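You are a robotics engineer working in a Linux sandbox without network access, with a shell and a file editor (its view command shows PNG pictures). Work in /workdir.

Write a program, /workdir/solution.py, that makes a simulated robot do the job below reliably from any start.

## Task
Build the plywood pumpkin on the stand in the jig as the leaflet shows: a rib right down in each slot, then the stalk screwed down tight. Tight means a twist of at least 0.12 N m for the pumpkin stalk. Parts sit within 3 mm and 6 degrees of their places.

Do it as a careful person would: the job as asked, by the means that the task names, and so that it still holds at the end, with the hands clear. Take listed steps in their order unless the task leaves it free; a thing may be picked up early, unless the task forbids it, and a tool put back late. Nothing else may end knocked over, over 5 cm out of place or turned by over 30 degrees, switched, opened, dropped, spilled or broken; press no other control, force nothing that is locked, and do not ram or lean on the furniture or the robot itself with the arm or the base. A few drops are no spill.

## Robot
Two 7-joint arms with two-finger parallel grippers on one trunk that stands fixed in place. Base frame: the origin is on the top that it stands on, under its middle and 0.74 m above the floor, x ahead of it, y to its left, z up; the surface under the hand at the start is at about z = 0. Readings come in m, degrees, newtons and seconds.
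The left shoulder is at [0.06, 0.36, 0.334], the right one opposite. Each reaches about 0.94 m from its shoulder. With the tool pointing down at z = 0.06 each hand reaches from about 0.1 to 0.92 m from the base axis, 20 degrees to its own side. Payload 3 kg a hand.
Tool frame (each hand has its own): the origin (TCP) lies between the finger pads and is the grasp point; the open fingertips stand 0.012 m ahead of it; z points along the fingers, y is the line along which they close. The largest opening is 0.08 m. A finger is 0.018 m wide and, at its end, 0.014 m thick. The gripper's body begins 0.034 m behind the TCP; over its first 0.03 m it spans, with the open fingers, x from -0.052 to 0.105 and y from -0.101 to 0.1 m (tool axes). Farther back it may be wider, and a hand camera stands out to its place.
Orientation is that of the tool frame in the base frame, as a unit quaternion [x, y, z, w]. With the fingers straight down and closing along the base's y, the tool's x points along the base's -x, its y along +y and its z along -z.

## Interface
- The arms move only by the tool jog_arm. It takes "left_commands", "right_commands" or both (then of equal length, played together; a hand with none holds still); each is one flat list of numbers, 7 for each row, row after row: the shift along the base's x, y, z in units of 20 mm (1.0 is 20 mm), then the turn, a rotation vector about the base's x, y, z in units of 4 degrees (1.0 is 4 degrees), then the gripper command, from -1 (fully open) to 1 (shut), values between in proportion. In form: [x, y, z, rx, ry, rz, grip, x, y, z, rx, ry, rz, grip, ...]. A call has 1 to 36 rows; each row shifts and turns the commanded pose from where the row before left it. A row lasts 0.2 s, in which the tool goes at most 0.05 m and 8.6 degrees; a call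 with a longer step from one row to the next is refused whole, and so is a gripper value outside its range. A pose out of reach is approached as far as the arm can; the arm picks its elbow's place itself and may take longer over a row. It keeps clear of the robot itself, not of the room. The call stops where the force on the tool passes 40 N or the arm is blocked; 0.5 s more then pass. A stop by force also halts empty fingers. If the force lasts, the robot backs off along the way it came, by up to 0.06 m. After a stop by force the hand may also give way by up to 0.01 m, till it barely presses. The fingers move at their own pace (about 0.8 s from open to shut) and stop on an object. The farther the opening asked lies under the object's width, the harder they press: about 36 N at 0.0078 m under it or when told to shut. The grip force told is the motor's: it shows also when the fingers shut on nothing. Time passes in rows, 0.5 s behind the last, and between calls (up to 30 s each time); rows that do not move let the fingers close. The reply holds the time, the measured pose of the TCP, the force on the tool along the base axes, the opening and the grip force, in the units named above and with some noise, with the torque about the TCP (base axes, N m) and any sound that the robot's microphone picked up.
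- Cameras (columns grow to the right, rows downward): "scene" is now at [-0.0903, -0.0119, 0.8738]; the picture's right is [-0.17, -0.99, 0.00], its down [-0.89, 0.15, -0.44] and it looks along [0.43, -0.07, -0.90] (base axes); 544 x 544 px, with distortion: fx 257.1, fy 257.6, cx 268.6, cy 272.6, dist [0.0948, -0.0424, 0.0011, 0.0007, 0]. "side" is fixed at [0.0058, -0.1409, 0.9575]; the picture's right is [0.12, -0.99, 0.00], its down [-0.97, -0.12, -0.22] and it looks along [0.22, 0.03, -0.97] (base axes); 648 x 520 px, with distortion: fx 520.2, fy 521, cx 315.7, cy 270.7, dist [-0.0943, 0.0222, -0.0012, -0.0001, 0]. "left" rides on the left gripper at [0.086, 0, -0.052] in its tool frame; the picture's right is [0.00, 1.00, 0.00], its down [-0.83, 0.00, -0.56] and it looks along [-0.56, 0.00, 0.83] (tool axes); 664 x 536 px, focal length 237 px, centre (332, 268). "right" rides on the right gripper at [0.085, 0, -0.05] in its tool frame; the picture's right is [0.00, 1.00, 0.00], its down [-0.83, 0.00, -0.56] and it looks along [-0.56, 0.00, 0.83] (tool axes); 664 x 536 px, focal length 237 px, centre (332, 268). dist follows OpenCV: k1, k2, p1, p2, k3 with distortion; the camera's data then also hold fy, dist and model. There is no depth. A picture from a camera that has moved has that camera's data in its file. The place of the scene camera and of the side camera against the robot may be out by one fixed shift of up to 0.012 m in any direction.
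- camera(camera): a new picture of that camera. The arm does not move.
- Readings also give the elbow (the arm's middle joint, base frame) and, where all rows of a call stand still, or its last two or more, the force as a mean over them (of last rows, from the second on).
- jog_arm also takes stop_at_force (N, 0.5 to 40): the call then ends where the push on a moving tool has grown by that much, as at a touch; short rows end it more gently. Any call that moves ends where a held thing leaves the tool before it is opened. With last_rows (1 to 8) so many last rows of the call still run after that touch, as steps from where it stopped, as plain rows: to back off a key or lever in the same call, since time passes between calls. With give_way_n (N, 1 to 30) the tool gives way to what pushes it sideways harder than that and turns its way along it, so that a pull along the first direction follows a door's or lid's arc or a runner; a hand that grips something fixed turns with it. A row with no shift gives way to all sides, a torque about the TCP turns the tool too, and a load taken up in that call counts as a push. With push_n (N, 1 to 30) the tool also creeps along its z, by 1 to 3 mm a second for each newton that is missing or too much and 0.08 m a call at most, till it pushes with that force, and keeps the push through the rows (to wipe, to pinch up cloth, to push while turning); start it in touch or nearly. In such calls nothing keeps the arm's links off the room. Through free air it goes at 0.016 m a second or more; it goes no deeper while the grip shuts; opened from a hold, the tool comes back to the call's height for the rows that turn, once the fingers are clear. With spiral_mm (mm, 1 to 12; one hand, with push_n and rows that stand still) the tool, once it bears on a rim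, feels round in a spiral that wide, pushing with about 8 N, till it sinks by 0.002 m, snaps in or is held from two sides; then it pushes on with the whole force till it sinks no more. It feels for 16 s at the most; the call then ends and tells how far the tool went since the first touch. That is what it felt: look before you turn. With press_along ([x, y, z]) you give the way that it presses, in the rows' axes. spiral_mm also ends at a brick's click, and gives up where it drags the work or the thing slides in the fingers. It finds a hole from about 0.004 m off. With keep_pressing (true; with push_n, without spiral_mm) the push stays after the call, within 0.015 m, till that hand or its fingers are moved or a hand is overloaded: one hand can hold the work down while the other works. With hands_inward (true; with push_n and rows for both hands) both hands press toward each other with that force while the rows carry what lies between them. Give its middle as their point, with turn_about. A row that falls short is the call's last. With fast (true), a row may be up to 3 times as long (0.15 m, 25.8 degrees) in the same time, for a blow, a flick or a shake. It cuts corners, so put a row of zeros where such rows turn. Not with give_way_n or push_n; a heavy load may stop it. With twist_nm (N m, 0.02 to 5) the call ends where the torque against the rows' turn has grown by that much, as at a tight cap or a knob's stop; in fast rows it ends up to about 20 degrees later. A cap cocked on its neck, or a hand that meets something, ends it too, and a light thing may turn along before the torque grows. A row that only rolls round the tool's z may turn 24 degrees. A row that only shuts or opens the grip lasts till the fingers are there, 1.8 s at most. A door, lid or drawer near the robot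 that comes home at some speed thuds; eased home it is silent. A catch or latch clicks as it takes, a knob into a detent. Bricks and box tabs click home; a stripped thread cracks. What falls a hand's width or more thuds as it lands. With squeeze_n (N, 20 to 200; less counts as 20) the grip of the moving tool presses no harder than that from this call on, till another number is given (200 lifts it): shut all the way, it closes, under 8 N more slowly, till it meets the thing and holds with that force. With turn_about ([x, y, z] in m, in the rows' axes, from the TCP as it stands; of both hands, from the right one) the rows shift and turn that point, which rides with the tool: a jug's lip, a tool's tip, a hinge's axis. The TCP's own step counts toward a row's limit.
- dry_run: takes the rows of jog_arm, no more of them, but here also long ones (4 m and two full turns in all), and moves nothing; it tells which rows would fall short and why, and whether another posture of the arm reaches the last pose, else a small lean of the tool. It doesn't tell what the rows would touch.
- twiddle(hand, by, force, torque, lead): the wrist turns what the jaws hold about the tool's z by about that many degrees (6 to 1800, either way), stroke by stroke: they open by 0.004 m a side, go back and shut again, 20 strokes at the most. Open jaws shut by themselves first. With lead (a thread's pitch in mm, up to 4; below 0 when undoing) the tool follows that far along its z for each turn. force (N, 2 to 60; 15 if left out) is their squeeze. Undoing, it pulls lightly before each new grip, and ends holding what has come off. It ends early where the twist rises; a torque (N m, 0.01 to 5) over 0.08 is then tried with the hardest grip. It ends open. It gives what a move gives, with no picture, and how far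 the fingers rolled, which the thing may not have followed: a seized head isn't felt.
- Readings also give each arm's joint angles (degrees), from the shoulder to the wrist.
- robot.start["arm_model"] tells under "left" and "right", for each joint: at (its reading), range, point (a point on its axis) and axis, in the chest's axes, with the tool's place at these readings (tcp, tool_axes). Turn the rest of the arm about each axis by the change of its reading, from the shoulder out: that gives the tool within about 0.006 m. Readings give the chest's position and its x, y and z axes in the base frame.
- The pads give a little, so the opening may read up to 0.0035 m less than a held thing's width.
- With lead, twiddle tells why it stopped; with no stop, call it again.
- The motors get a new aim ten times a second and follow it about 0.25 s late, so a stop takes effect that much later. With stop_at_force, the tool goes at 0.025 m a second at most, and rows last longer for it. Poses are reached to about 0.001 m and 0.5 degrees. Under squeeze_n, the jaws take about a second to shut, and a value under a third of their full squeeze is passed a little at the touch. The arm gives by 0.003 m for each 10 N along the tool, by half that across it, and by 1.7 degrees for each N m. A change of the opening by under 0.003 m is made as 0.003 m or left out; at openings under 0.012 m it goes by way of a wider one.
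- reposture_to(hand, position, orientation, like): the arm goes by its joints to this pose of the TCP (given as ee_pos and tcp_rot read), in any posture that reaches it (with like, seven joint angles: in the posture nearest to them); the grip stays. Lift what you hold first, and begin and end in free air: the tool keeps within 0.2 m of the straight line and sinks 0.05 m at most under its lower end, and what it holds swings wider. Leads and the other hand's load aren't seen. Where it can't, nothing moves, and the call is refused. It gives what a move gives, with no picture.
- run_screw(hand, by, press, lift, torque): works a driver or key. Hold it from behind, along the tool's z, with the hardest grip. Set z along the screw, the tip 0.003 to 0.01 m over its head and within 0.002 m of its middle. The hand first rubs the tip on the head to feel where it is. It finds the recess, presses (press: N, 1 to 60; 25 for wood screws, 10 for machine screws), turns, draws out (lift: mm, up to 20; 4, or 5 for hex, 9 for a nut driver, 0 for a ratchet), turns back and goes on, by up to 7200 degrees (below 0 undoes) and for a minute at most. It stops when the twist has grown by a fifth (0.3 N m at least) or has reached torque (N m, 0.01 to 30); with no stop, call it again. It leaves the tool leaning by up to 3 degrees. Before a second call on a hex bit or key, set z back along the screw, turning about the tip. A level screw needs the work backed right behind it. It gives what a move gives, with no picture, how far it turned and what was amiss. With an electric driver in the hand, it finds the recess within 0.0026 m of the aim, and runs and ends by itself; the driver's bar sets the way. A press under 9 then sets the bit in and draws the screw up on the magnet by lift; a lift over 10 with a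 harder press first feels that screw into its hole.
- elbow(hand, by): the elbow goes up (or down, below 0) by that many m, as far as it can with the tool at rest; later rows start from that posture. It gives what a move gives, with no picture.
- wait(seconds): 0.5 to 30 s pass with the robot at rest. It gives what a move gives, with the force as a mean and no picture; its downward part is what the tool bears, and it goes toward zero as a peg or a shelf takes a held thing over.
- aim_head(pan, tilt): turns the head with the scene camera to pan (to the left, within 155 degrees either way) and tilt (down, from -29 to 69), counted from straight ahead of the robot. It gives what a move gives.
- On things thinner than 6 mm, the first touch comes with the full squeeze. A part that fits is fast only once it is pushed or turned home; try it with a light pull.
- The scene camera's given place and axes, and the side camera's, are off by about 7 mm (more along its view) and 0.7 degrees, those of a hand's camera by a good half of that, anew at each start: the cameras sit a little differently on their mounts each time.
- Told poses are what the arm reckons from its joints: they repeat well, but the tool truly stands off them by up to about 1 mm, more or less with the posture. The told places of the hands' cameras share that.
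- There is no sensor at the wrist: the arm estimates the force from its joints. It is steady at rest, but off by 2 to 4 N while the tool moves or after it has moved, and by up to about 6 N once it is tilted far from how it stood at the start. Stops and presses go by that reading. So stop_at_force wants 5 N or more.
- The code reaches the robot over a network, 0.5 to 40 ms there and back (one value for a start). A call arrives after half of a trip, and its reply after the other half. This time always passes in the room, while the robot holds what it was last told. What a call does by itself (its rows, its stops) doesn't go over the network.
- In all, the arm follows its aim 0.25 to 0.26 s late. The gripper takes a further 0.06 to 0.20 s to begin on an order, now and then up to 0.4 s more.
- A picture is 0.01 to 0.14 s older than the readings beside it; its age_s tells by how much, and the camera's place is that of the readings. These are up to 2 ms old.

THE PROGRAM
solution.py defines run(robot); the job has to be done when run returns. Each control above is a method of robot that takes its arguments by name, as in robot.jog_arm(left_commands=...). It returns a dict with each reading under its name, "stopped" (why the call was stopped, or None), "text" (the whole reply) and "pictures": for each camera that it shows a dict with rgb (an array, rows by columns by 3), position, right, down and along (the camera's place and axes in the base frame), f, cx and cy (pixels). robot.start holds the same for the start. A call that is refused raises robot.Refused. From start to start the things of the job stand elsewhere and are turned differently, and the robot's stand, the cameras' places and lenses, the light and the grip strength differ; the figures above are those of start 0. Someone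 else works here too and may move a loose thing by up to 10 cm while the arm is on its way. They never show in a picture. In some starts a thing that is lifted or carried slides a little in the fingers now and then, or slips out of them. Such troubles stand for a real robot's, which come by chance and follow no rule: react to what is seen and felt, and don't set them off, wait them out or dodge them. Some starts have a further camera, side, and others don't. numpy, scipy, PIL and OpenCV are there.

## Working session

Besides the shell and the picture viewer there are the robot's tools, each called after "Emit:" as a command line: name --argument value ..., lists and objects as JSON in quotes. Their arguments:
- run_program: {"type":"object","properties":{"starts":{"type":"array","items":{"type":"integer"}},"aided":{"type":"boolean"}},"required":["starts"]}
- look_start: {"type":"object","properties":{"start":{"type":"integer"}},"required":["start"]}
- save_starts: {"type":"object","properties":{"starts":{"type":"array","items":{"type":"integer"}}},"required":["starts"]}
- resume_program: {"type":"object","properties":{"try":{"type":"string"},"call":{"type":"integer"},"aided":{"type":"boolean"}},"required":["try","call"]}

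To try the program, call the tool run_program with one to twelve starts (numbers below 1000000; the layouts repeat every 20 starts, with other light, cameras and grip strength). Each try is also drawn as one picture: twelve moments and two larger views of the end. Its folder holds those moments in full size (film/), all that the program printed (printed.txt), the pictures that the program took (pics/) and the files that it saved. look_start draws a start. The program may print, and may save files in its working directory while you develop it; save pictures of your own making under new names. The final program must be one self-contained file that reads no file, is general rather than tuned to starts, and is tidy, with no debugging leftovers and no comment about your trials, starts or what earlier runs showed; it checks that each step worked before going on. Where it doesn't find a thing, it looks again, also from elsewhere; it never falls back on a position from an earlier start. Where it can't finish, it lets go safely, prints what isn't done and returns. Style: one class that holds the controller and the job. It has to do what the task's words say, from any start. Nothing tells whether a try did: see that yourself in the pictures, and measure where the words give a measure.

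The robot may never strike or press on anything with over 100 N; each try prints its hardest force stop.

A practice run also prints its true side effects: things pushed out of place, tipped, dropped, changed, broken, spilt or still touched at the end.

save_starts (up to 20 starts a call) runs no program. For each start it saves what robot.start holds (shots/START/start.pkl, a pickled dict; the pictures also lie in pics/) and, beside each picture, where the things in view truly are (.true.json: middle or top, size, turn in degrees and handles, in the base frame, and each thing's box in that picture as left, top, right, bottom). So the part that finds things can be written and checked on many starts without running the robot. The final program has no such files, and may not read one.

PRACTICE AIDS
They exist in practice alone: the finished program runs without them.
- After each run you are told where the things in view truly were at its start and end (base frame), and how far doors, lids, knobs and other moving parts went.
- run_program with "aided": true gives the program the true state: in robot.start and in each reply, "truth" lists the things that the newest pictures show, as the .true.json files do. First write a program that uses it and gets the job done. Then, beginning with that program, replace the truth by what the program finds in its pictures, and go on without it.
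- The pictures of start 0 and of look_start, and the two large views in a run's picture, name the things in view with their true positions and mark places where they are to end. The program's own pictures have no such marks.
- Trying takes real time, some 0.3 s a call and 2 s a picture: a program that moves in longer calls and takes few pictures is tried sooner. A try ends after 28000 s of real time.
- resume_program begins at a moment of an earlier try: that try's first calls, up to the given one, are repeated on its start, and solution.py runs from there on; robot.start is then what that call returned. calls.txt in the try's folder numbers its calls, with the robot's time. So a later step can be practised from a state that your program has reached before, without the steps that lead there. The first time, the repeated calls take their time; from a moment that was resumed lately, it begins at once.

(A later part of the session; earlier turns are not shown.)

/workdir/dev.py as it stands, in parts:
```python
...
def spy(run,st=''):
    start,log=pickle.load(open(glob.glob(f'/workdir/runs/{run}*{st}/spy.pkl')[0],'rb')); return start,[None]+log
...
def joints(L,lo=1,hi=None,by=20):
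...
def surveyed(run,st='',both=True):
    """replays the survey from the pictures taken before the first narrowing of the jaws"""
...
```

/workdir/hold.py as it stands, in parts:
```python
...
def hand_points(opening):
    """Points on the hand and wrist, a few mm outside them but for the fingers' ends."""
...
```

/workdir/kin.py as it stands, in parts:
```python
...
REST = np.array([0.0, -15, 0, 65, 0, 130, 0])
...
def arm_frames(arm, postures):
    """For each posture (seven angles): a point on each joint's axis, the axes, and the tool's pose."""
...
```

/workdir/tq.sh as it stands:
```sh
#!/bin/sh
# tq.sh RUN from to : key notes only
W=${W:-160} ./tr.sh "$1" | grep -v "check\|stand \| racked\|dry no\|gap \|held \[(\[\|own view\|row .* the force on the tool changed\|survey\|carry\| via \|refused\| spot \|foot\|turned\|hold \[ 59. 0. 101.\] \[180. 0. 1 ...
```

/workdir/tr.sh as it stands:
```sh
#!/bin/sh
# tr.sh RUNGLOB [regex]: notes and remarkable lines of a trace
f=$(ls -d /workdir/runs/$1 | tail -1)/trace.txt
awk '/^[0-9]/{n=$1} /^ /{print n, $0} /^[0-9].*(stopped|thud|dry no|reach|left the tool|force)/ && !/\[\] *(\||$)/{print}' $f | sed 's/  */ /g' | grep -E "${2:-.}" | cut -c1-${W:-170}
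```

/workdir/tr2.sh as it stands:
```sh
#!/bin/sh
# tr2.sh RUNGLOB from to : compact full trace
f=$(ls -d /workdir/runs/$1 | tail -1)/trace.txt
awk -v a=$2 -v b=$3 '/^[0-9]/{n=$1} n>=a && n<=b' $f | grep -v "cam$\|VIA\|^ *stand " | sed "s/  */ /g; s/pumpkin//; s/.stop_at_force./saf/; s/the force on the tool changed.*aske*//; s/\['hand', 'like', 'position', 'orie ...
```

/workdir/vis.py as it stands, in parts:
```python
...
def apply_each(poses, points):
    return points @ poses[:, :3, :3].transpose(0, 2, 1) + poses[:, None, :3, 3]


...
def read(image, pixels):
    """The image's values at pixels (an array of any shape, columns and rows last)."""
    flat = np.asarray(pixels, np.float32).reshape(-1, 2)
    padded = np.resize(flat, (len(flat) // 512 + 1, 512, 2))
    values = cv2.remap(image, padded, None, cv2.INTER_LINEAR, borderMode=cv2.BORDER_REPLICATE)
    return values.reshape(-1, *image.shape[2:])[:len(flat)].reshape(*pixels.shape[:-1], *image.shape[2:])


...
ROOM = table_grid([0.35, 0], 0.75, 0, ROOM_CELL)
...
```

```bash
cd /workdir && grep -n "limit at" runs/031_start2/trace.txt | cut -c1-220; W=170 ./tq.sh 031_start2 | head -70
```

```text
189:221 jogr t268.0 [ 440.1 -378.3   22.4] w0.0002 F[1.2, 0.9, -0.4] ['stop_at_force'] ['row 6 : the force on the tool passed its limit at 40 N (the '] | rib [-10 -28  16] z[0.0, 0.008] y167.0 t90
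190:    DRAG [-0.013 -0.022  0.   ] [-1.1 -0.1  1.6] [-0.  -0.1  0.1] stopped in row 6 (right hand): the force on the tool passed its limit at 40 N (the readings are from after the stop); the commanded pose is now the me
228:272 jogr t329.6 [ 435.6 -393.7   18.9] w0.0314 F[0.1, 0.9, -0.6] [] ['row 1 : the force on the tool passed its limit at 40 N (the '] 
154 firm 13 -0.8
172 DROP 2 11
175 LOST [ 0.424 -0.263 0.116]
197 leaflet [ 0.3 -1.5 0.1] [ 0.1 0. -0.1] 0.76
213 FOUND [ 518.3 -351. 4. ] [-90. -0. 166.4] [ 0.446 -0.406 0.004] 0.77 1.27
213 loose plans 0 []
213 drag plans 19 [-87.1 -86.5 -86. -86. ]
218 plan right -87.1 hold [-4.6 -1.7 14.2] [-180. -18. -160.] 0 lean 18 [-2.7, 12.8, 2.3, 144.8, -10.6, 39.8, -11.2]
221 jogr t268.0 [ 440.1 -378.3 22.4] w0.0002 F[1.2, 0.9, -0.4] ['stop_at_force'] ['row 6 : the force on the tool passed its limit at 40 N (the '] | rib [-10 -28 16] z[0.0
221 DRAG [-0.013 -0.022 0. ] [-1.1 -0.1 1.6] [-0. -0.1 0.1] stopped in row 6 (right hand): the force on the tool passed its limit at 40 N (the readings are from after the
245 leaflet [-0.2 -0.8 0.4] [-0.2 -0. 0.1] 0.89
261 FOUND [ 506.8 -370.7 3.9] [-90. 0. 166.6] [ 0.434 -0.426 0.004] 0.77 1.26
261 loose plans 2 [30.1 39.3]
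266 plan right 30.1 hold [ 65.1 -11.5 41.8] [-74.8 -33. -26.5] 0.044 lean 22 [-2.7, 15.5, 1.0, 142.7, -13.7, 42.7, -12.4]
267 pre ('[ 0.3 -0.2 -1.5] [-0. -0.2 -0. ]', 0.88)
272 jogr t329.6 [ 435.6 -393.7 18.9] w0.0314 F[0.1, 0.9, -0.6] [] ['row 1 : the force on the tool passed its limit at 40 N (the '] 
273 LOST [ 0.435 -0.425 0.008]
296 leaflet [-0. -0.4 -0.5] [-0.1 0. 0. ] 0.85
311 FOUND [ 513.5 -401.4 4.3] [-90. -0. 151.1] [ 0.429 -0.436 0.004] 0.77 1.26
311 loose plans 7 [21.2 28.1 30.1 30.2]
316 plan right 21.2 hold [ 65.4 -11.5 41.5] [-57. -53.4 -38.9] 0.036 lean 22 [-2.6, 15.2, 0.5, 143.4, -18.1, 41.5, -17.3]
317 pre ('[ 0.6 0.1 -1.4] [ 0.1 -0. 0.1]', 0.72)
323 edge held ('[ 1.3 1.9 -1.2] [ 0.8 0. -0.9]', 0.87)
331 edge held ('[ 0.2 -0.8 -0. ] [-0.7 -0.4 0.5]', 0.91)
331 meet right [343.2 76.7 137.7] [-54.4 8.7 6.8] 16.1 taker [ 59. 0. 101.] [180. 0. 180.]
396 DROP 8 12
399 LOST [ 0.313 -0.18 0.116]
421 leaflet [ 0.1 2.3 -0. ] [ 0.1 -0. 0. ] 0.91
436 FOUND [ 334.8 -194.2 84.4] [ 4.2 87.9 -143.5] [ 0.273 -0.233 0.029] 0.94 1.43
436 loose plans 33 [16.2 16.2 16.3 18.9]
441 plan left 16.2 hold [ 21. 0. 110.6] [ 0. -75. 180.] 0.024 lean 17 [51.1, 32.0, 19.6, 110.8, 11.1, 36.2, 90.8]
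442 pre ('[-0.9 0.2 0.1] [-0. -0.1 0.1]', 0.92)
456 meet left [399.9 30.1 178. ] [ -0.1 55.7 -90. ] 22.7 taker [ 54. 0. 108.] [180. -7. -0.]
511 stalk at [ 175.7 -257. -0.2] [ 0. 0. -20.5] 0.88
521 plan left 10.3 hold [ 0. 0. 28.] [180. 0. -0.] 0.044 lean 0 [47.9, 40.0, 33.1, 108.0, -31.9, 41.5, -3.2]
522 stalk near ('[ 175.5 -257. 0.1] [ 0. 0. -25.7]', 0.88)
524 jogl t596.5 [ 175.9 -257.1 79.6] w0.0439 F[1.9, -1.2, -0.9] ['stop_at_force'] ['left hand out of reach, approached as far as the arm can: ro'] 
524 NOGRIP [ -0. 0.4 -51.5] [ 0.2 -0. 0. ]
525 jogl t597.2 [ 176. -257.1 79.7] w0.0439 F[1.8, -1.2, -0.9] ['stop_at_force'] ['left hand out of reach, approached as far as the arm can: ro'] 
528 jogl t598.8 [ 175.4 -257.3 176.4] w0.0439 F[2.1, 1.3, -2.2] [] ['left hand out of reach, approached as far as the arm can: ro'] 
538 stalk at [ 175.6 -257.2 -0.2] [ -0. 0. -19.7] 0.88
549 plan left 12.6 hold [ 0. 0. 30.] [180. 12. 150.] 0.044 lean 12 [44.1, 38.1, 32.9, 114.1, -16.6, 29.7, -58.2]
550 stalk near ('[ 175.6 -256.8 0.2] [ -0. -0.1 -32. ]', 0.92)
556 held stalk [ 6. -0.3 29.4] [-170.8 -7.7 128. ] 0.88
562 put down [ 160. -150. 0.] [ 0. 0. 171.4] lean 12 1.1
581 stalk at [ 159.5 -150.6 -0.3] [ -0. -0. -10.3] 0.91
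586 plan left 1.0 hold [ 0. 0. 28.] [ 180. 0. -105.] 0.044 lean 0 [30.5, 31.0, 45.2, 130.5, -41.3, 33.7, 82.4]
587 stalk near ('[ 159.4 -150.4 0.2] [-0.1 0.1 -5.4]', 0.91)
593 held stalk [ 0.2 -0.1 27.9] [179.9 0.1 -82.5] 0.83
594 DROPSTALK 5 10
595 jogl t664.6 [ 319.3 -139.7 212.2] w0.0314 F[1.1, 0.5, -1.5] [] ['heard: thud'] 
597 LOST stalk [ 0.32 -0.14 0.212]
614 stalk at [ 222.6 -143.6 24.1] [-161. 69.7 19.9] 0.82
634 plan left 23.4 hold [ 0. 0. 25.] [ 0. 87. 180.] 0.036 lean 16 [61.6, 24.1, 14.9, 131.5, -48.6, 29.4, -61.6]
635 stalk near ('[ 223. -143.1 25.2] [-166.1 70.1 14.3]', 0.89)
641 STALK SLID
647 put down [197.2 150. 48.2] [ 0.1 -42.9 -0.1] lean 50 17.8
666 stalk at [211. 150.4 -0.5] [-0. -0. -6.] 0.9
672 plan right 3.4 hold [ 0. 0. 28.] [180. 0. -45.] 0.044 lean 0 [25.0, 33.1, 45.9, 127.8, -42.2, 35.8, 56.2]
673 stalk near ('[210.7 151. 0. ] [-0.1 -0. -6.4]', 0.83)
679 held stalk [ 0.6 0.3 27. ] [179.9 -0. -61.6] 0.74
686 held stalk [ 0.5 0.1 27. ] [-179.8 0.1 -63.2] 0.68
688 held stalk [ 0.7 0.2 26.9] [-179.8 -0.1 -64. ] 0.68
690 held stalk [ 0.7 0.2 26.9] [-179.9 -0.1 -64.4] 0.72
692 held stalk [ 0.6 0.1 27. ] [-179.9 -0.5 -74.1] 0.74
693 ON [ -0.3 0.3 124. ]
696 held stalk [ 0.7 0.2 27. ] [179.6 -0.2 -69.3] 0.87
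697 twir t832.7 [ 364.8 -135.2 147.1] w0.0367 F[0.3, 0.1, -0.9] ['hand', 'by', 'force', 'torque', 'lead'] ['fingers rolled: 1020.0', 'strokes: 7'] 
697 twiddle None [ -0.4 2. 119.7] [-0.03, 0.0, -0.05]
698 twir t893.7 [ 364.2 -134.7 143.2] w0.0358 F[-0.1, 0.9, -0.1] ['hand', 'by', 'force', 'torque', 'lead'] ['fingers rolled: 900.0', 'strokes: 6'] 
```

```bash
cd /workdir && ./tr2.sh 031_start8 198 282 | cut -c1-170 | grep -v "dry no" | head -120; cat > t38.py <<'E'
exec(open('dev.py').read())
start,L=spy('031','start8')
joints(L,198,285,10)
E
python t38.py | cut -c1-140
```

```text
 pre ('[-0.4 0. 0.2] [ 0.1 0.1 -0. ]', 0.86)
199 jogr [147.8 133.2 67.6] w357 F[-1.4, 1.2, 0.1] 
200 jogr [147.6 133.9 17.9] w357 F[-0.1, 1.6, 0.6] [saf] 
201 jogr [147.7 134.1 12.4] w357 F[-1.0, 1.3, 1.1] [saf] ['row 4 : '] 
202 jogr [147.7 134.1 13.4] w357 F[-0.5, 1.1, -0.1] 
203 jogr [147.7 134.1 13.3] w27 F[-0.6, 1.2, 0.0] 
204 jogr [147.6 133.8 58.2] w27 F[-2.6, 0.0, -2.0] [saf] 
 edge held ('[ 2. 0.5 -3.5] [ 0. -2.2 -0.2]', 0.93)
208 jogr [147.1 132.8 198.7] w27 F[0.4, 0.2, -0.8] 
209 repr [410.3 122.3 224.2] w27 F[0.6, 0.5, 0.0]  
211 jogr [410.5 122.1 165.6] w27 F[-0.2, -0.5, 1.0] 
 edge held ('[-0.4 0.2 0.4] [ 0.1 0.4 -0.1]', 0.88)
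216 jogr [410.5 121.9 224.5] w27 F[0.8, 0.6, -0.9] 
217 repr [410.8 22.3 224.9] w27 F[-0.2, 0.7, -0.4]  
219 jogr [410.4 21.8 165.3] w27 F[-0.9, -1.0, 1.7] 
 edge held ('[0. 0.1 0.2] [ 0.2 -0. -0.1]', 0.84)
224 jogr [410.1 21.7 224.5] w27 F[-1.0, 0.5, -0.4] 
225 repr [410.4 -78.1 223.8] w27 F[-0.4, 0.1, -1.6]  
227 jogr [410.5 -77.7 165.2] w27 F[-0.9, -0.3, 2.4] 
 edge held ('[-0. 0.1 -0.1] [-0.1 0. -0. ]', 0.83)
232 jogr [410.3 -78.2 224.2] w27 F[-2.7, 0.0, -1.6] 
233 repr [398.1 -80.3 223.9] w27 F[0.4, -0.4, 0.3]  
235 jogr [398.3 -81. 166.2] w27 F[-0.3, -1.3, 1.5] 
 edge held ('[-0. -0.1 0.1] [-0.1 -0.1 -0. ]', 0.87)
240 jogr [398.1 -81. 224.3] w27 F[-1.3, -1.0, -0.6] 
 refused reposture_to it found no way there; nothing moved
 refused reposture_to it found no way there; nothing moved
 refused reposture_to it found no way there; nothing moved
242 jogr [448. -68.7 329.1] w27 F[0.3, -1.6, -1.0] ['the right forearm leant on something, up to 39 N', 'row 5 : the arm was blocked; the commanded po
 via [111. -30. -62. 133. 130. -22. 54.] [ 20. -23. 20. 164. 87. 40. 86.]
 via [111. -30. -62. 133. 130. -22. 54.] [ -1. -28. 40. 164. 91. 50. 85.]
 via [111. -30. -62. 133. 130. -22. 54.] [ 41. -22. 0. 164. 83. 33. 87.]
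246 jogr [568.2 -69.1 339.9] w27 F[-2.0, -1.1, -0.3] 
 via [137. -41. -89. 108. 131. -33. 37.] [ 14. -41. 20. 161. 69. 55. 108.]
 via [137. -41. -89. 108. 131. -33. 37.] [-12. -52. 40. 160. 80. 74. 103.]
 LAYDOWN
 via [137. -41. -89. 108. 131. -33. 37.] [ 51. -23. 20. 164. 12. 39. 30.]
 via [137. -41. -89. 108. 131. -33. 37.] [ 34. -28. 40. 163. 26. 42. 20.]
 via [137. -41. -89. 108. 131. -33. 37.] [ 11. -44. 65. 161. 50. 54. 3.]
 via [137. -41. -89. 108. 131. -33. 37.] [ 25. -46. 40. 154. 30. 68. 14.]
 via [137. -41. -89. 108. 131. -33. 37.] [ 51. -23. 20. 164. 12. 39. 30.]
 via [137. -41. -89. 108. 131. -33. 37.] [ 34. -28. 40. 163. 26. 42. 20.]
 via [137. -41. -89. 108. 131. -33. 37.] [ 11. -44. 65. 161. 50. 54. 3.]
 via [137. -41. -89. 108. 131. -33. 37.] [ 25. -46. 40. 154. 30. 68. 14.]
 via [137. -41. -89. 108. 131. -33. 37.] [ 51. -23. 20. 164. 12. 39. 30.]
 via [137. -41. -89. 108. 131. -33. 37.] [ 34. -28. 40. 163. 26. 42. 20.]
 via [137. -41. -89. 108. 131. -33. 37.] [ 11. -44. 65. 161. 50. 54. 3.]
 via [137. -41. -89. 108. 131. -33. 37.] [ 25. -46. 40. 154. 30. 68. 14.]
 refused reposture_to it found no way there; nothing moved
 STAGES
 refused reposture_to it found no way there; nothing moved
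 refused reposture_to it found no way there; nothing moved
 STAGES
 refused reposture_to it found no way there; nothing moved
 via [137. -41. -89. 108. 131. -33. 37.] [ 25. 49. 40. 76. -32. 66. 8.]
 via [137. -41. -89. 108. 131. -33. 37.] [53. 37. 0. 68. -0. 75. -7.]
 via [137. -41. -89. 108. 131. -33. 37.] [ 40. 38. 20. 68. -13. 76. -1.]
 via [137. -41. -89. 108. 131. -33. 37.] [ 28. 43. 40. 67. -27. 79. 5.]
 via [137. -41. -89. 108. 131. -33. 37.] [ 51. -23. 20. 164. 12. 39. 30.]
 via [137. -41. -89. 108. 131. -33. 37.] [ 34. -28. 40. 163. 26. 42. 20.]
 via [137. -41. -89. 108. 131. -33. 37.] [ 11. -44. 65. 161. 50. 54. 3.]
 via [137. -41. -89. 108. 131. -33. 37.] [ 25. -46. 40. 154. 30. 68. 14.]
 refused reposture_to it found no way there; nothing moved
 STAGES
 refused reposture_to it found no way there; nothing moved
 refused reposture_to it found no way there; nothing moved
 STAGES
 refused reposture_to it found no way there; nothing moved
 via [137. -41. -89. 108. 131. -33. 37.] [ 25. 49. 40. 76. -32. 66. 8.]
 via [137. -41. -89. 108. 131. -33. 37.] [53. 37. 0. 68. -0. 75. -7.]
 via [137. -41. -89. 108. 131. -33. 37.] [ 40. 38. 20. 68. -13. 76. -1.]
 via [137. -41. -89. 108. 131. -33. 37.] [ 28. 43. 40. 67. -27. 79. 5.]
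 refused reposture_to it found no way there; nothing moved
 STAGES
 refused reposture_to it found no way there; nothing moved
 refused reposture_to it found no way there; nothing moved
 STAGES
 refused reposture_to it found no way there; nothing moved
 via [137. -41. -89. 108. 131. -33. 37.] [ 25. 49. 40. 76. -32. 66. 8.]
 via [137. -41. -89. 108. 131. -33. 37.] [53. 37. 0. 68. -0. 75. -7.]
 via [137. -41. -89. 108. 131. -33. 37.] [ 40. 38. 20. 68. -13. 76. -1.]
 via [137. -41. -89. 108. 131. -33. 37.] [ 28. 43. 40. 67. -27. 79. 5.]
 refused reposture_to it found no way there; nothing moved
 STAGES
 refused reposture_to it found no way there; nothing moved
 refused reposture_to it found no way there; nothing moved
 STAGES
 refused reposture_to it found no way there; nothing moved
 via [137. -41. -89. 108. 131. -33. 37.] [ 25. 49. 40. 76. -32. 66. 8.]
 via [137. -41. -89. 108. 131. -33. 37.] [53. 37. 0. 68. -0. 75. -7.]
 via [137. -41. -89. 108. 131. -33. 37.] [ 40. 38. 20. 68. -13. 76. -1.]
 via [137. -41. -89. 108. 131. -33. 37.] [ 28. 43. 40. 67. -27. 79. 5.]
 refused reposture_to it found no way there; nothing moved
 STAGES
 refused reposture_to it found no way there; nothing moved
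 refused reposture_to it found no way there; nothing moved
 STAGES
 refused reposture_to it found no way there; nothing moved
 refused reposture_to it found no way there; nothing moved
 STAGES
 refused reposture_to it found no way there; nothing moved
 refused reposture_to it found no way there; nothing moved
 STAGES
 refused reposture_to it found no way there; nothing moved
 via [137. -41. -89. 108. 131. -33. 37.] [ 39. 35. 20. 73. -12. 74. -31.]
 via [137. -41. -89. 108. 131. -33. 37.] [ 26. 40. 40. 72. -25. 76. -25.]
 refused reposture_to it found no way there; nothing moved
 STAGES
 refused reposture_to it found no way there; nothing moved
 refused reposture_to it found no way there; nothing moved
 STAGES
 refused reposture_to it found no way there; nothing moved
 refused reposture_to it found no way there; nothing moved
 STAGES
 refused reposture_to it found no way there; nothing moved
 refused reposture_to it found no way there; nothing moved
 STAGES
 refused reposture_to it found no way there; nothing moved
 via [137. -41. -89. 108. 131. -33. 37.] [ 39. 35. 20. 73. -12. 74. -31.]
 via [137. -41. -89. 108. 131. -33. 37.] [ 26. 40. 40. 72. -25. 76. -25.]
199 r [148 133  68] 167 lean 0 [ 62  22  16 136 -14  23 -78] [ 0.13 -0.18  0.6 ] []
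208 r [147 133 199] 167 lean 0 [ 56   4  24 136  -2  41 -86] [ 0.09 -0.26  0.64] []
209 r [410 122 224] -127 lean 44 [ 35  10  19 129  83  22  96] [ 0.15 -0.26  0.63] []
211 r [410 122 166] -127 lean 44 [ 34  18  20 127  94  20  83] [ 0.19 -0.24  0.61] []
216 r [410 122 224] -127 lean 44 [ 34  10  20 129  83  22  96] [ 0.16 -0.26  0.63] []
217 r [411  22 225] -126 lean 44 [ 28  -1  16 142  84  31  89] [ 0.12 -0.3   0.65] []
219 r [410  22 165] -126 lean 44 [ 28   8  16 140  94  29  76] [ 0.16 -0.28  0.64] []
224 r [410  22 224] -126 lean 44 [ 28  -1  16 142  84  31  89] [ 0.11 -0.3   0.65] []
225 r [410 -78 224] -126 lean 44 [ 30 -10   1 153  77  38  85] [ 0.08 -0.35  0.66] []
227 r [410 -78 165] -126 lean 44 [ 30   0   2 151  88  37  72] [ 0.13 -0.32  0.65] []
232 r [410 -78 224] -126 lean 44 [ 30 -10   2 153  77  38  85] [ 0.08 -0.34  0.66] []
233 r [398 -80 224] -161 lean 45 [ 42 -11   3 152 127   9  74] [ 0.07 -0.34  0.66] []
235 r [398 -81 166] -161 lean 45 [ 36  -2   5 151 143  16  55] [ 0.11 -0.31  0.65] []
240 r [398 -81 224] -161 lean 45 [ 41 -12   5 153 127  10  75] [ 0.07 -0.34  0.66] []
242 r [448 -69 329] -161 lean 44 [111 -30 -62 133 130 -22  54] [ 0.17 -0.45  0.63] []
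246 r [568 -69 340] -161 lean 44 [137 -41 -89 108 131 -33  37] [ 0.27 -0.44  0.57] []
```

```bash
cd /workdir && ./tr2.sh 031_start2 216 224 | cut -c1-190; ./tr2.sh 031_start2 265 275 | cut -c1-190; cat > t38.py <<'E'
exec(open('dev.py').read())
start,L=spy('031','start2')
for i in (221,272): print(L[i][1], [l for l in L[i][2]['text'].split('\n') if 'stop' in l or 'elbow' in l])
E
python t38.py | cut -c1-900
```

```text
216 repr [ 455.7 -372.9 199.1] w24 F[-0.2, 1.7, 1.1]  
218 jogr [ 455.9 -372.9 76.7] w F[0.8, 1.1, 0.1] | rib [-11 -28 73] z[0.0, 0.008] y167.0 t90
 plan right -87.1 hold [-4.6 -1.7 14.2] [-180. -18. -160.] 0 lean 18 [-2.7, 12.8, 2.3, 144.8, -10.6, 39.8, -11.2]
219 jogr [ 455.7 -372.8 76.9] w F[0.7, 1.1, -0.2] | rib [-11 -29 73] z[0.0, 0.008] y167.0 t90
220 jogr [ 440.1 -377.9 28.6] w F[1.6, 0.4, 0.1] [saf] | rib [-12 -29 22] z[0.0, 0.008] y167.0 t90
221 jogr [ 440.1 -378.3 22.4] w002 F[1.2, 0.9, -0.4] [saf] ['row 6 : the force on the tool passed its limit at 40 N (the '] | rib [-10 -28 16] z[0.0, 
 DRAG [-0.013 -0.022 0. ] [-1.1 -0.1 1.6] [-0. -0.1 0.1] stopped in row 6 (right hand): the force on the tool passed its limit at 40 N (the readings a
222 jogr [ 428.8 -399.1 22.4] w F[2.4, 2.3, 4.9] ['push_n', 'press_along'] | rib [-11 -27 16] z[0.0, 0.008] y167.0 t90
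223 jogr [ 443.7 -393.4 78.4] w F[0.5, 1.0, -1.2] [saf] | rib [-13 -27 74] z[0.0, 0.008] y167.0 t90
266 jogr [ 452.7 -388.6 66.4] w442 F[-0.3, 1.4, 0.8] 
 plan right 30.1 hold [ 65.1 -11.5 41.8] [-74.8 -33. -26.5] 0.044 lean 22 [-2.7, 15.5, 1.0, 142.7, -13.7, 42.7, -12.4]
 pre ('[ 0.3 -0.2 -1.5] [-0. -0.2 -0. ]', 0.88)
268 jogr [ 452.6 -388.6 66.7] w442 F[-0.6, 1.5, 0.6] 
269 jogr [ 435.6 -393.8 20.3] w442 F[0.8, 0.2, 0.6] [saf] 
270 jogr [ 434.6 -394.4 17.1] w442 F[0.5, 0.1, 1.3] [saf] ['row 4 : '] 
271 jogr [ 434.5 -394.6 18. ] w442 F[0.1, 0.4, 0.0] 
272 jogr [ 435.6 -393.7 18.9] w314 F[0.1, 0.9, -0.6] ['row 1 : the force on the tool passed its limit at 40 N (the '] 
273 jogr [ 436.2 -393.8 22.8] w F[-0.5, 0.8, 3.0] [saf] ['row 2 : '] | rib [ 5 -29 23] z[0.0, 0.008] y152.0 t90
 LOST [ 0.435 -0.425 0.008]
274 jogr [ 435.7 -393.9 22.7] w238 F[1.2, 1.8, 3.5] | rib [ 6 -39 23] z[0.0, 0.008] y151.0 t90
275 jogr [ 454.2 -385.9 72.3] w24 F[1.2, 1.0, -0.7] | rib [ 6 -39 76] z[0.0, 0.008] y151.0 t90
{'right_commands': [-0.01714, -0.00728, -0.06509, 0.0001, 0.00023, 0.00295, 1.0, -0.01714, -0.00728, -0.06509, 0.0001, 0.00023, 0.00295, 1.0, -0.01714, -0.00728, -0.06509, 0.0001, 0.00023, 0.00295, 1.0, 0.0, 0.0, -0.08, 0.0, 0.0, 0.0, 1.0, 0.0, 0.0, -0.08, 0.0, 0.0, 0.0, 1.0, 0.0, 0.0, -0.08, 0.0, 0.0, 0.0, 1.0, 0.0, 0.0, -0.08, 0.0, 0.0, 0.0, 1.0, 0.0, 0.0, -0.08, 0.0, 0.0, 0.0, 1.0], 'stop_at_force': 6} ['left_elbow: [0.057, 0.3608, 0.6611]', 'right_elbow: [0.248, -0.362, 0.6011]', 'stops so far: 1, the hardest at 40 N', 'stopped in row 6 (right hand): the force on the tool passed its limit at 40 N (the readings are from after the stop); the commanded pose is now the measured one']
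{'right_commands': [0.0, 0.0, 0.0, 0.0, 0.0, 0.0, 1.0]} ['left_elbow: [0.057, 0.3608, 0.6611]', 'right_elbow: [0.2549, -0.3691, 0.5963]', 'stops so far: 2, the hardest at 40 N', 'stopped in row 1 (right hand): the force on the tool passed its limit at 40 N (the readings are from after the stop); the commanded pose is now the measured one']
```

```bash
cd /workdir
sed -n 60,90p dev.py; cat cov.py | head -30; cat > t39.py <<'E'
exec(open('dev.py').read())
import builtins
for run,st in [('030','88'),('030','73'),('030','99'),('030','80'),('031','start10'),('026','61'),('026','64'),('026','74')]:
    _n=note; note=lambda *a:None
    b,L=surveyed(run,st)[:2]
    seen=(b.heights==0)
    far=(ROOM[...,0]*seen).max(0)
    worst=[]
    q={h:np.array(b.robot.start[h+'_joint angles']) for h in('left','right')}
    for i in range(1,len(L)):
        n,k,r=L[i]
        if n=='reposture_to':
            arm=b.arms[k['hand']=='right']; e=np.array(r[k['hand']+'_joint angles'])
            H=apply_each(arm_frames(arm,np.linspace(q[k['hand']],e,20))[2],hand_points(0.08)[::5])
            worst.append((round(H[...,0].max(),3),i))
        if n in('reposture_to','jog_arm','twiddle'):
            q={h:np.array(r[h+'_joint angles']) for h in('left','right')}
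    print(run,st,'far',np.round(np.sort(far)[::-1][[0,1,2,5,10]],2),sorted(worst)[::-1][:4],flush=True)
E
python t39.py
```

```text
    end=next((i for i in range(1,len(L)) if L[i][0]=='jog_arm' and min(L[i][2]['left_gripper_width'],L[i][2]['right_gripper_width'])<0.06),len(L))
    for name in ('left','right')[:1+both]:
        V=[view(b,i) for i in cams(L,name) if i<end]
        if not V: continue
        rest=[V[1:],[]] if name=='left' else [V,[]]
        b.look_round=lambda *a,**k: rest.pop(0)
        views=V[:1] if name=='left' else []
        b.calibrate(views,find_stand(V[0],V[0].tool[:3,3],0.4) if name=='left' else b.stand)
        if name=='left': b.take_stock(views); b.views=views
    del b.look_round
    return b,L
def true_rib(L,i): return [t for t in L[i][2]['truth'] if 'rib' in t['name']]
from dev import *
import sys
def P(s):
    v=[float(x) for x in s.replace('[',' ').replace(']',' ').split()]
    return pose_of(np.array(v[:3])*MM,Rotation.from_euler('xyz',v[3:],degrees=True).as_matrix())
def setup(run,st,seated,keep):
    b,L=surveyed(run,st)
    b.racked=[r for r in b.racked if keep(r)]
    for s in seated: b.seated[s]=Record(shape=SLOTTED_RIB,pose=b.slot_pose(s))
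    return b,L
if __name__=='__main__':
    print(len(HAND_BODY))
    b,L=setup('023','62',[30,90,150],lambda r:r.pose[1,3]<-0.2 and r.pose[0,3]<0.4)
    for i in cams(L):
        if 175<i<=212: view(b,i)
    b.state=L[3][2] if 'left_ee_pos' in L[3][2] else b.state
    rib=Record(shape=RIB,pose=P('[ 406.5 -117.1 40.8] [96.9 17.6 -8. ]')); b.loose=[rib]
    t=time.time(); pl=b.loose_plans(rib); print(time.time()-t)
    b,L=setup('023','65',[30,90,150,330,270],lambda r:False)
    for i in cams(L):
        if 424<i<=467: view(b,i)
    rib=Record(shape=RIB,pose=P('[ 56.1 -259.7 4.2] [90 0 49.9]')); b.loose=[rib]
    pl=b.loose_plans(rib)
    for p in sorted(pl,key=lambda p:p.cost)[:8]: print(p.arm.name,round(p.cost,1),pp(p.pose@p.hold.pose))
030 88 far [0.7  0.7  0.69 0.69 0.69] [(0.691, 367), (0.679, 157), (0.66, 413), (0.656, 372)]
030 73 far [0.68 0.68 0.68 0.68 0.68] [(0.683, 158), (0.66, 292), (0.636, 273), (0.616, 57)]
030 99 far [0.73 0.73 0.73 0.73 0.73] [(0.686, 186), (0.684, 338), (0.623, 26), (0.623, 21)]
030 80 far [0.73 0.72 0.72 0.72 0.72] [(0.678, 315), (0.678, 180), (0.632, 57), (0.624, 26)]
031 start10 far [0.73 0.73 0.73 0.73 0.73] [(0.758, 570), (0.758, 567), (0.742, 560), (0.719, 6)]
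026 61 far [0.74 0.74 0.74 0.74 0.74] [(0.677, 180), (0.676, 291), (0.632, 57), (0.626, 26)]
026 64 far [0.73 0.73 0.73 0.73 0.73] [(0.679, 180), (0.676, 290), (0.631, 57), (0.622, 26)]
026 74 far [0.73 0.73 0.73 0.73 0.73] [(0.678, 159), (0.677, 289), (0.632, 57), (0.631, 26)]
```

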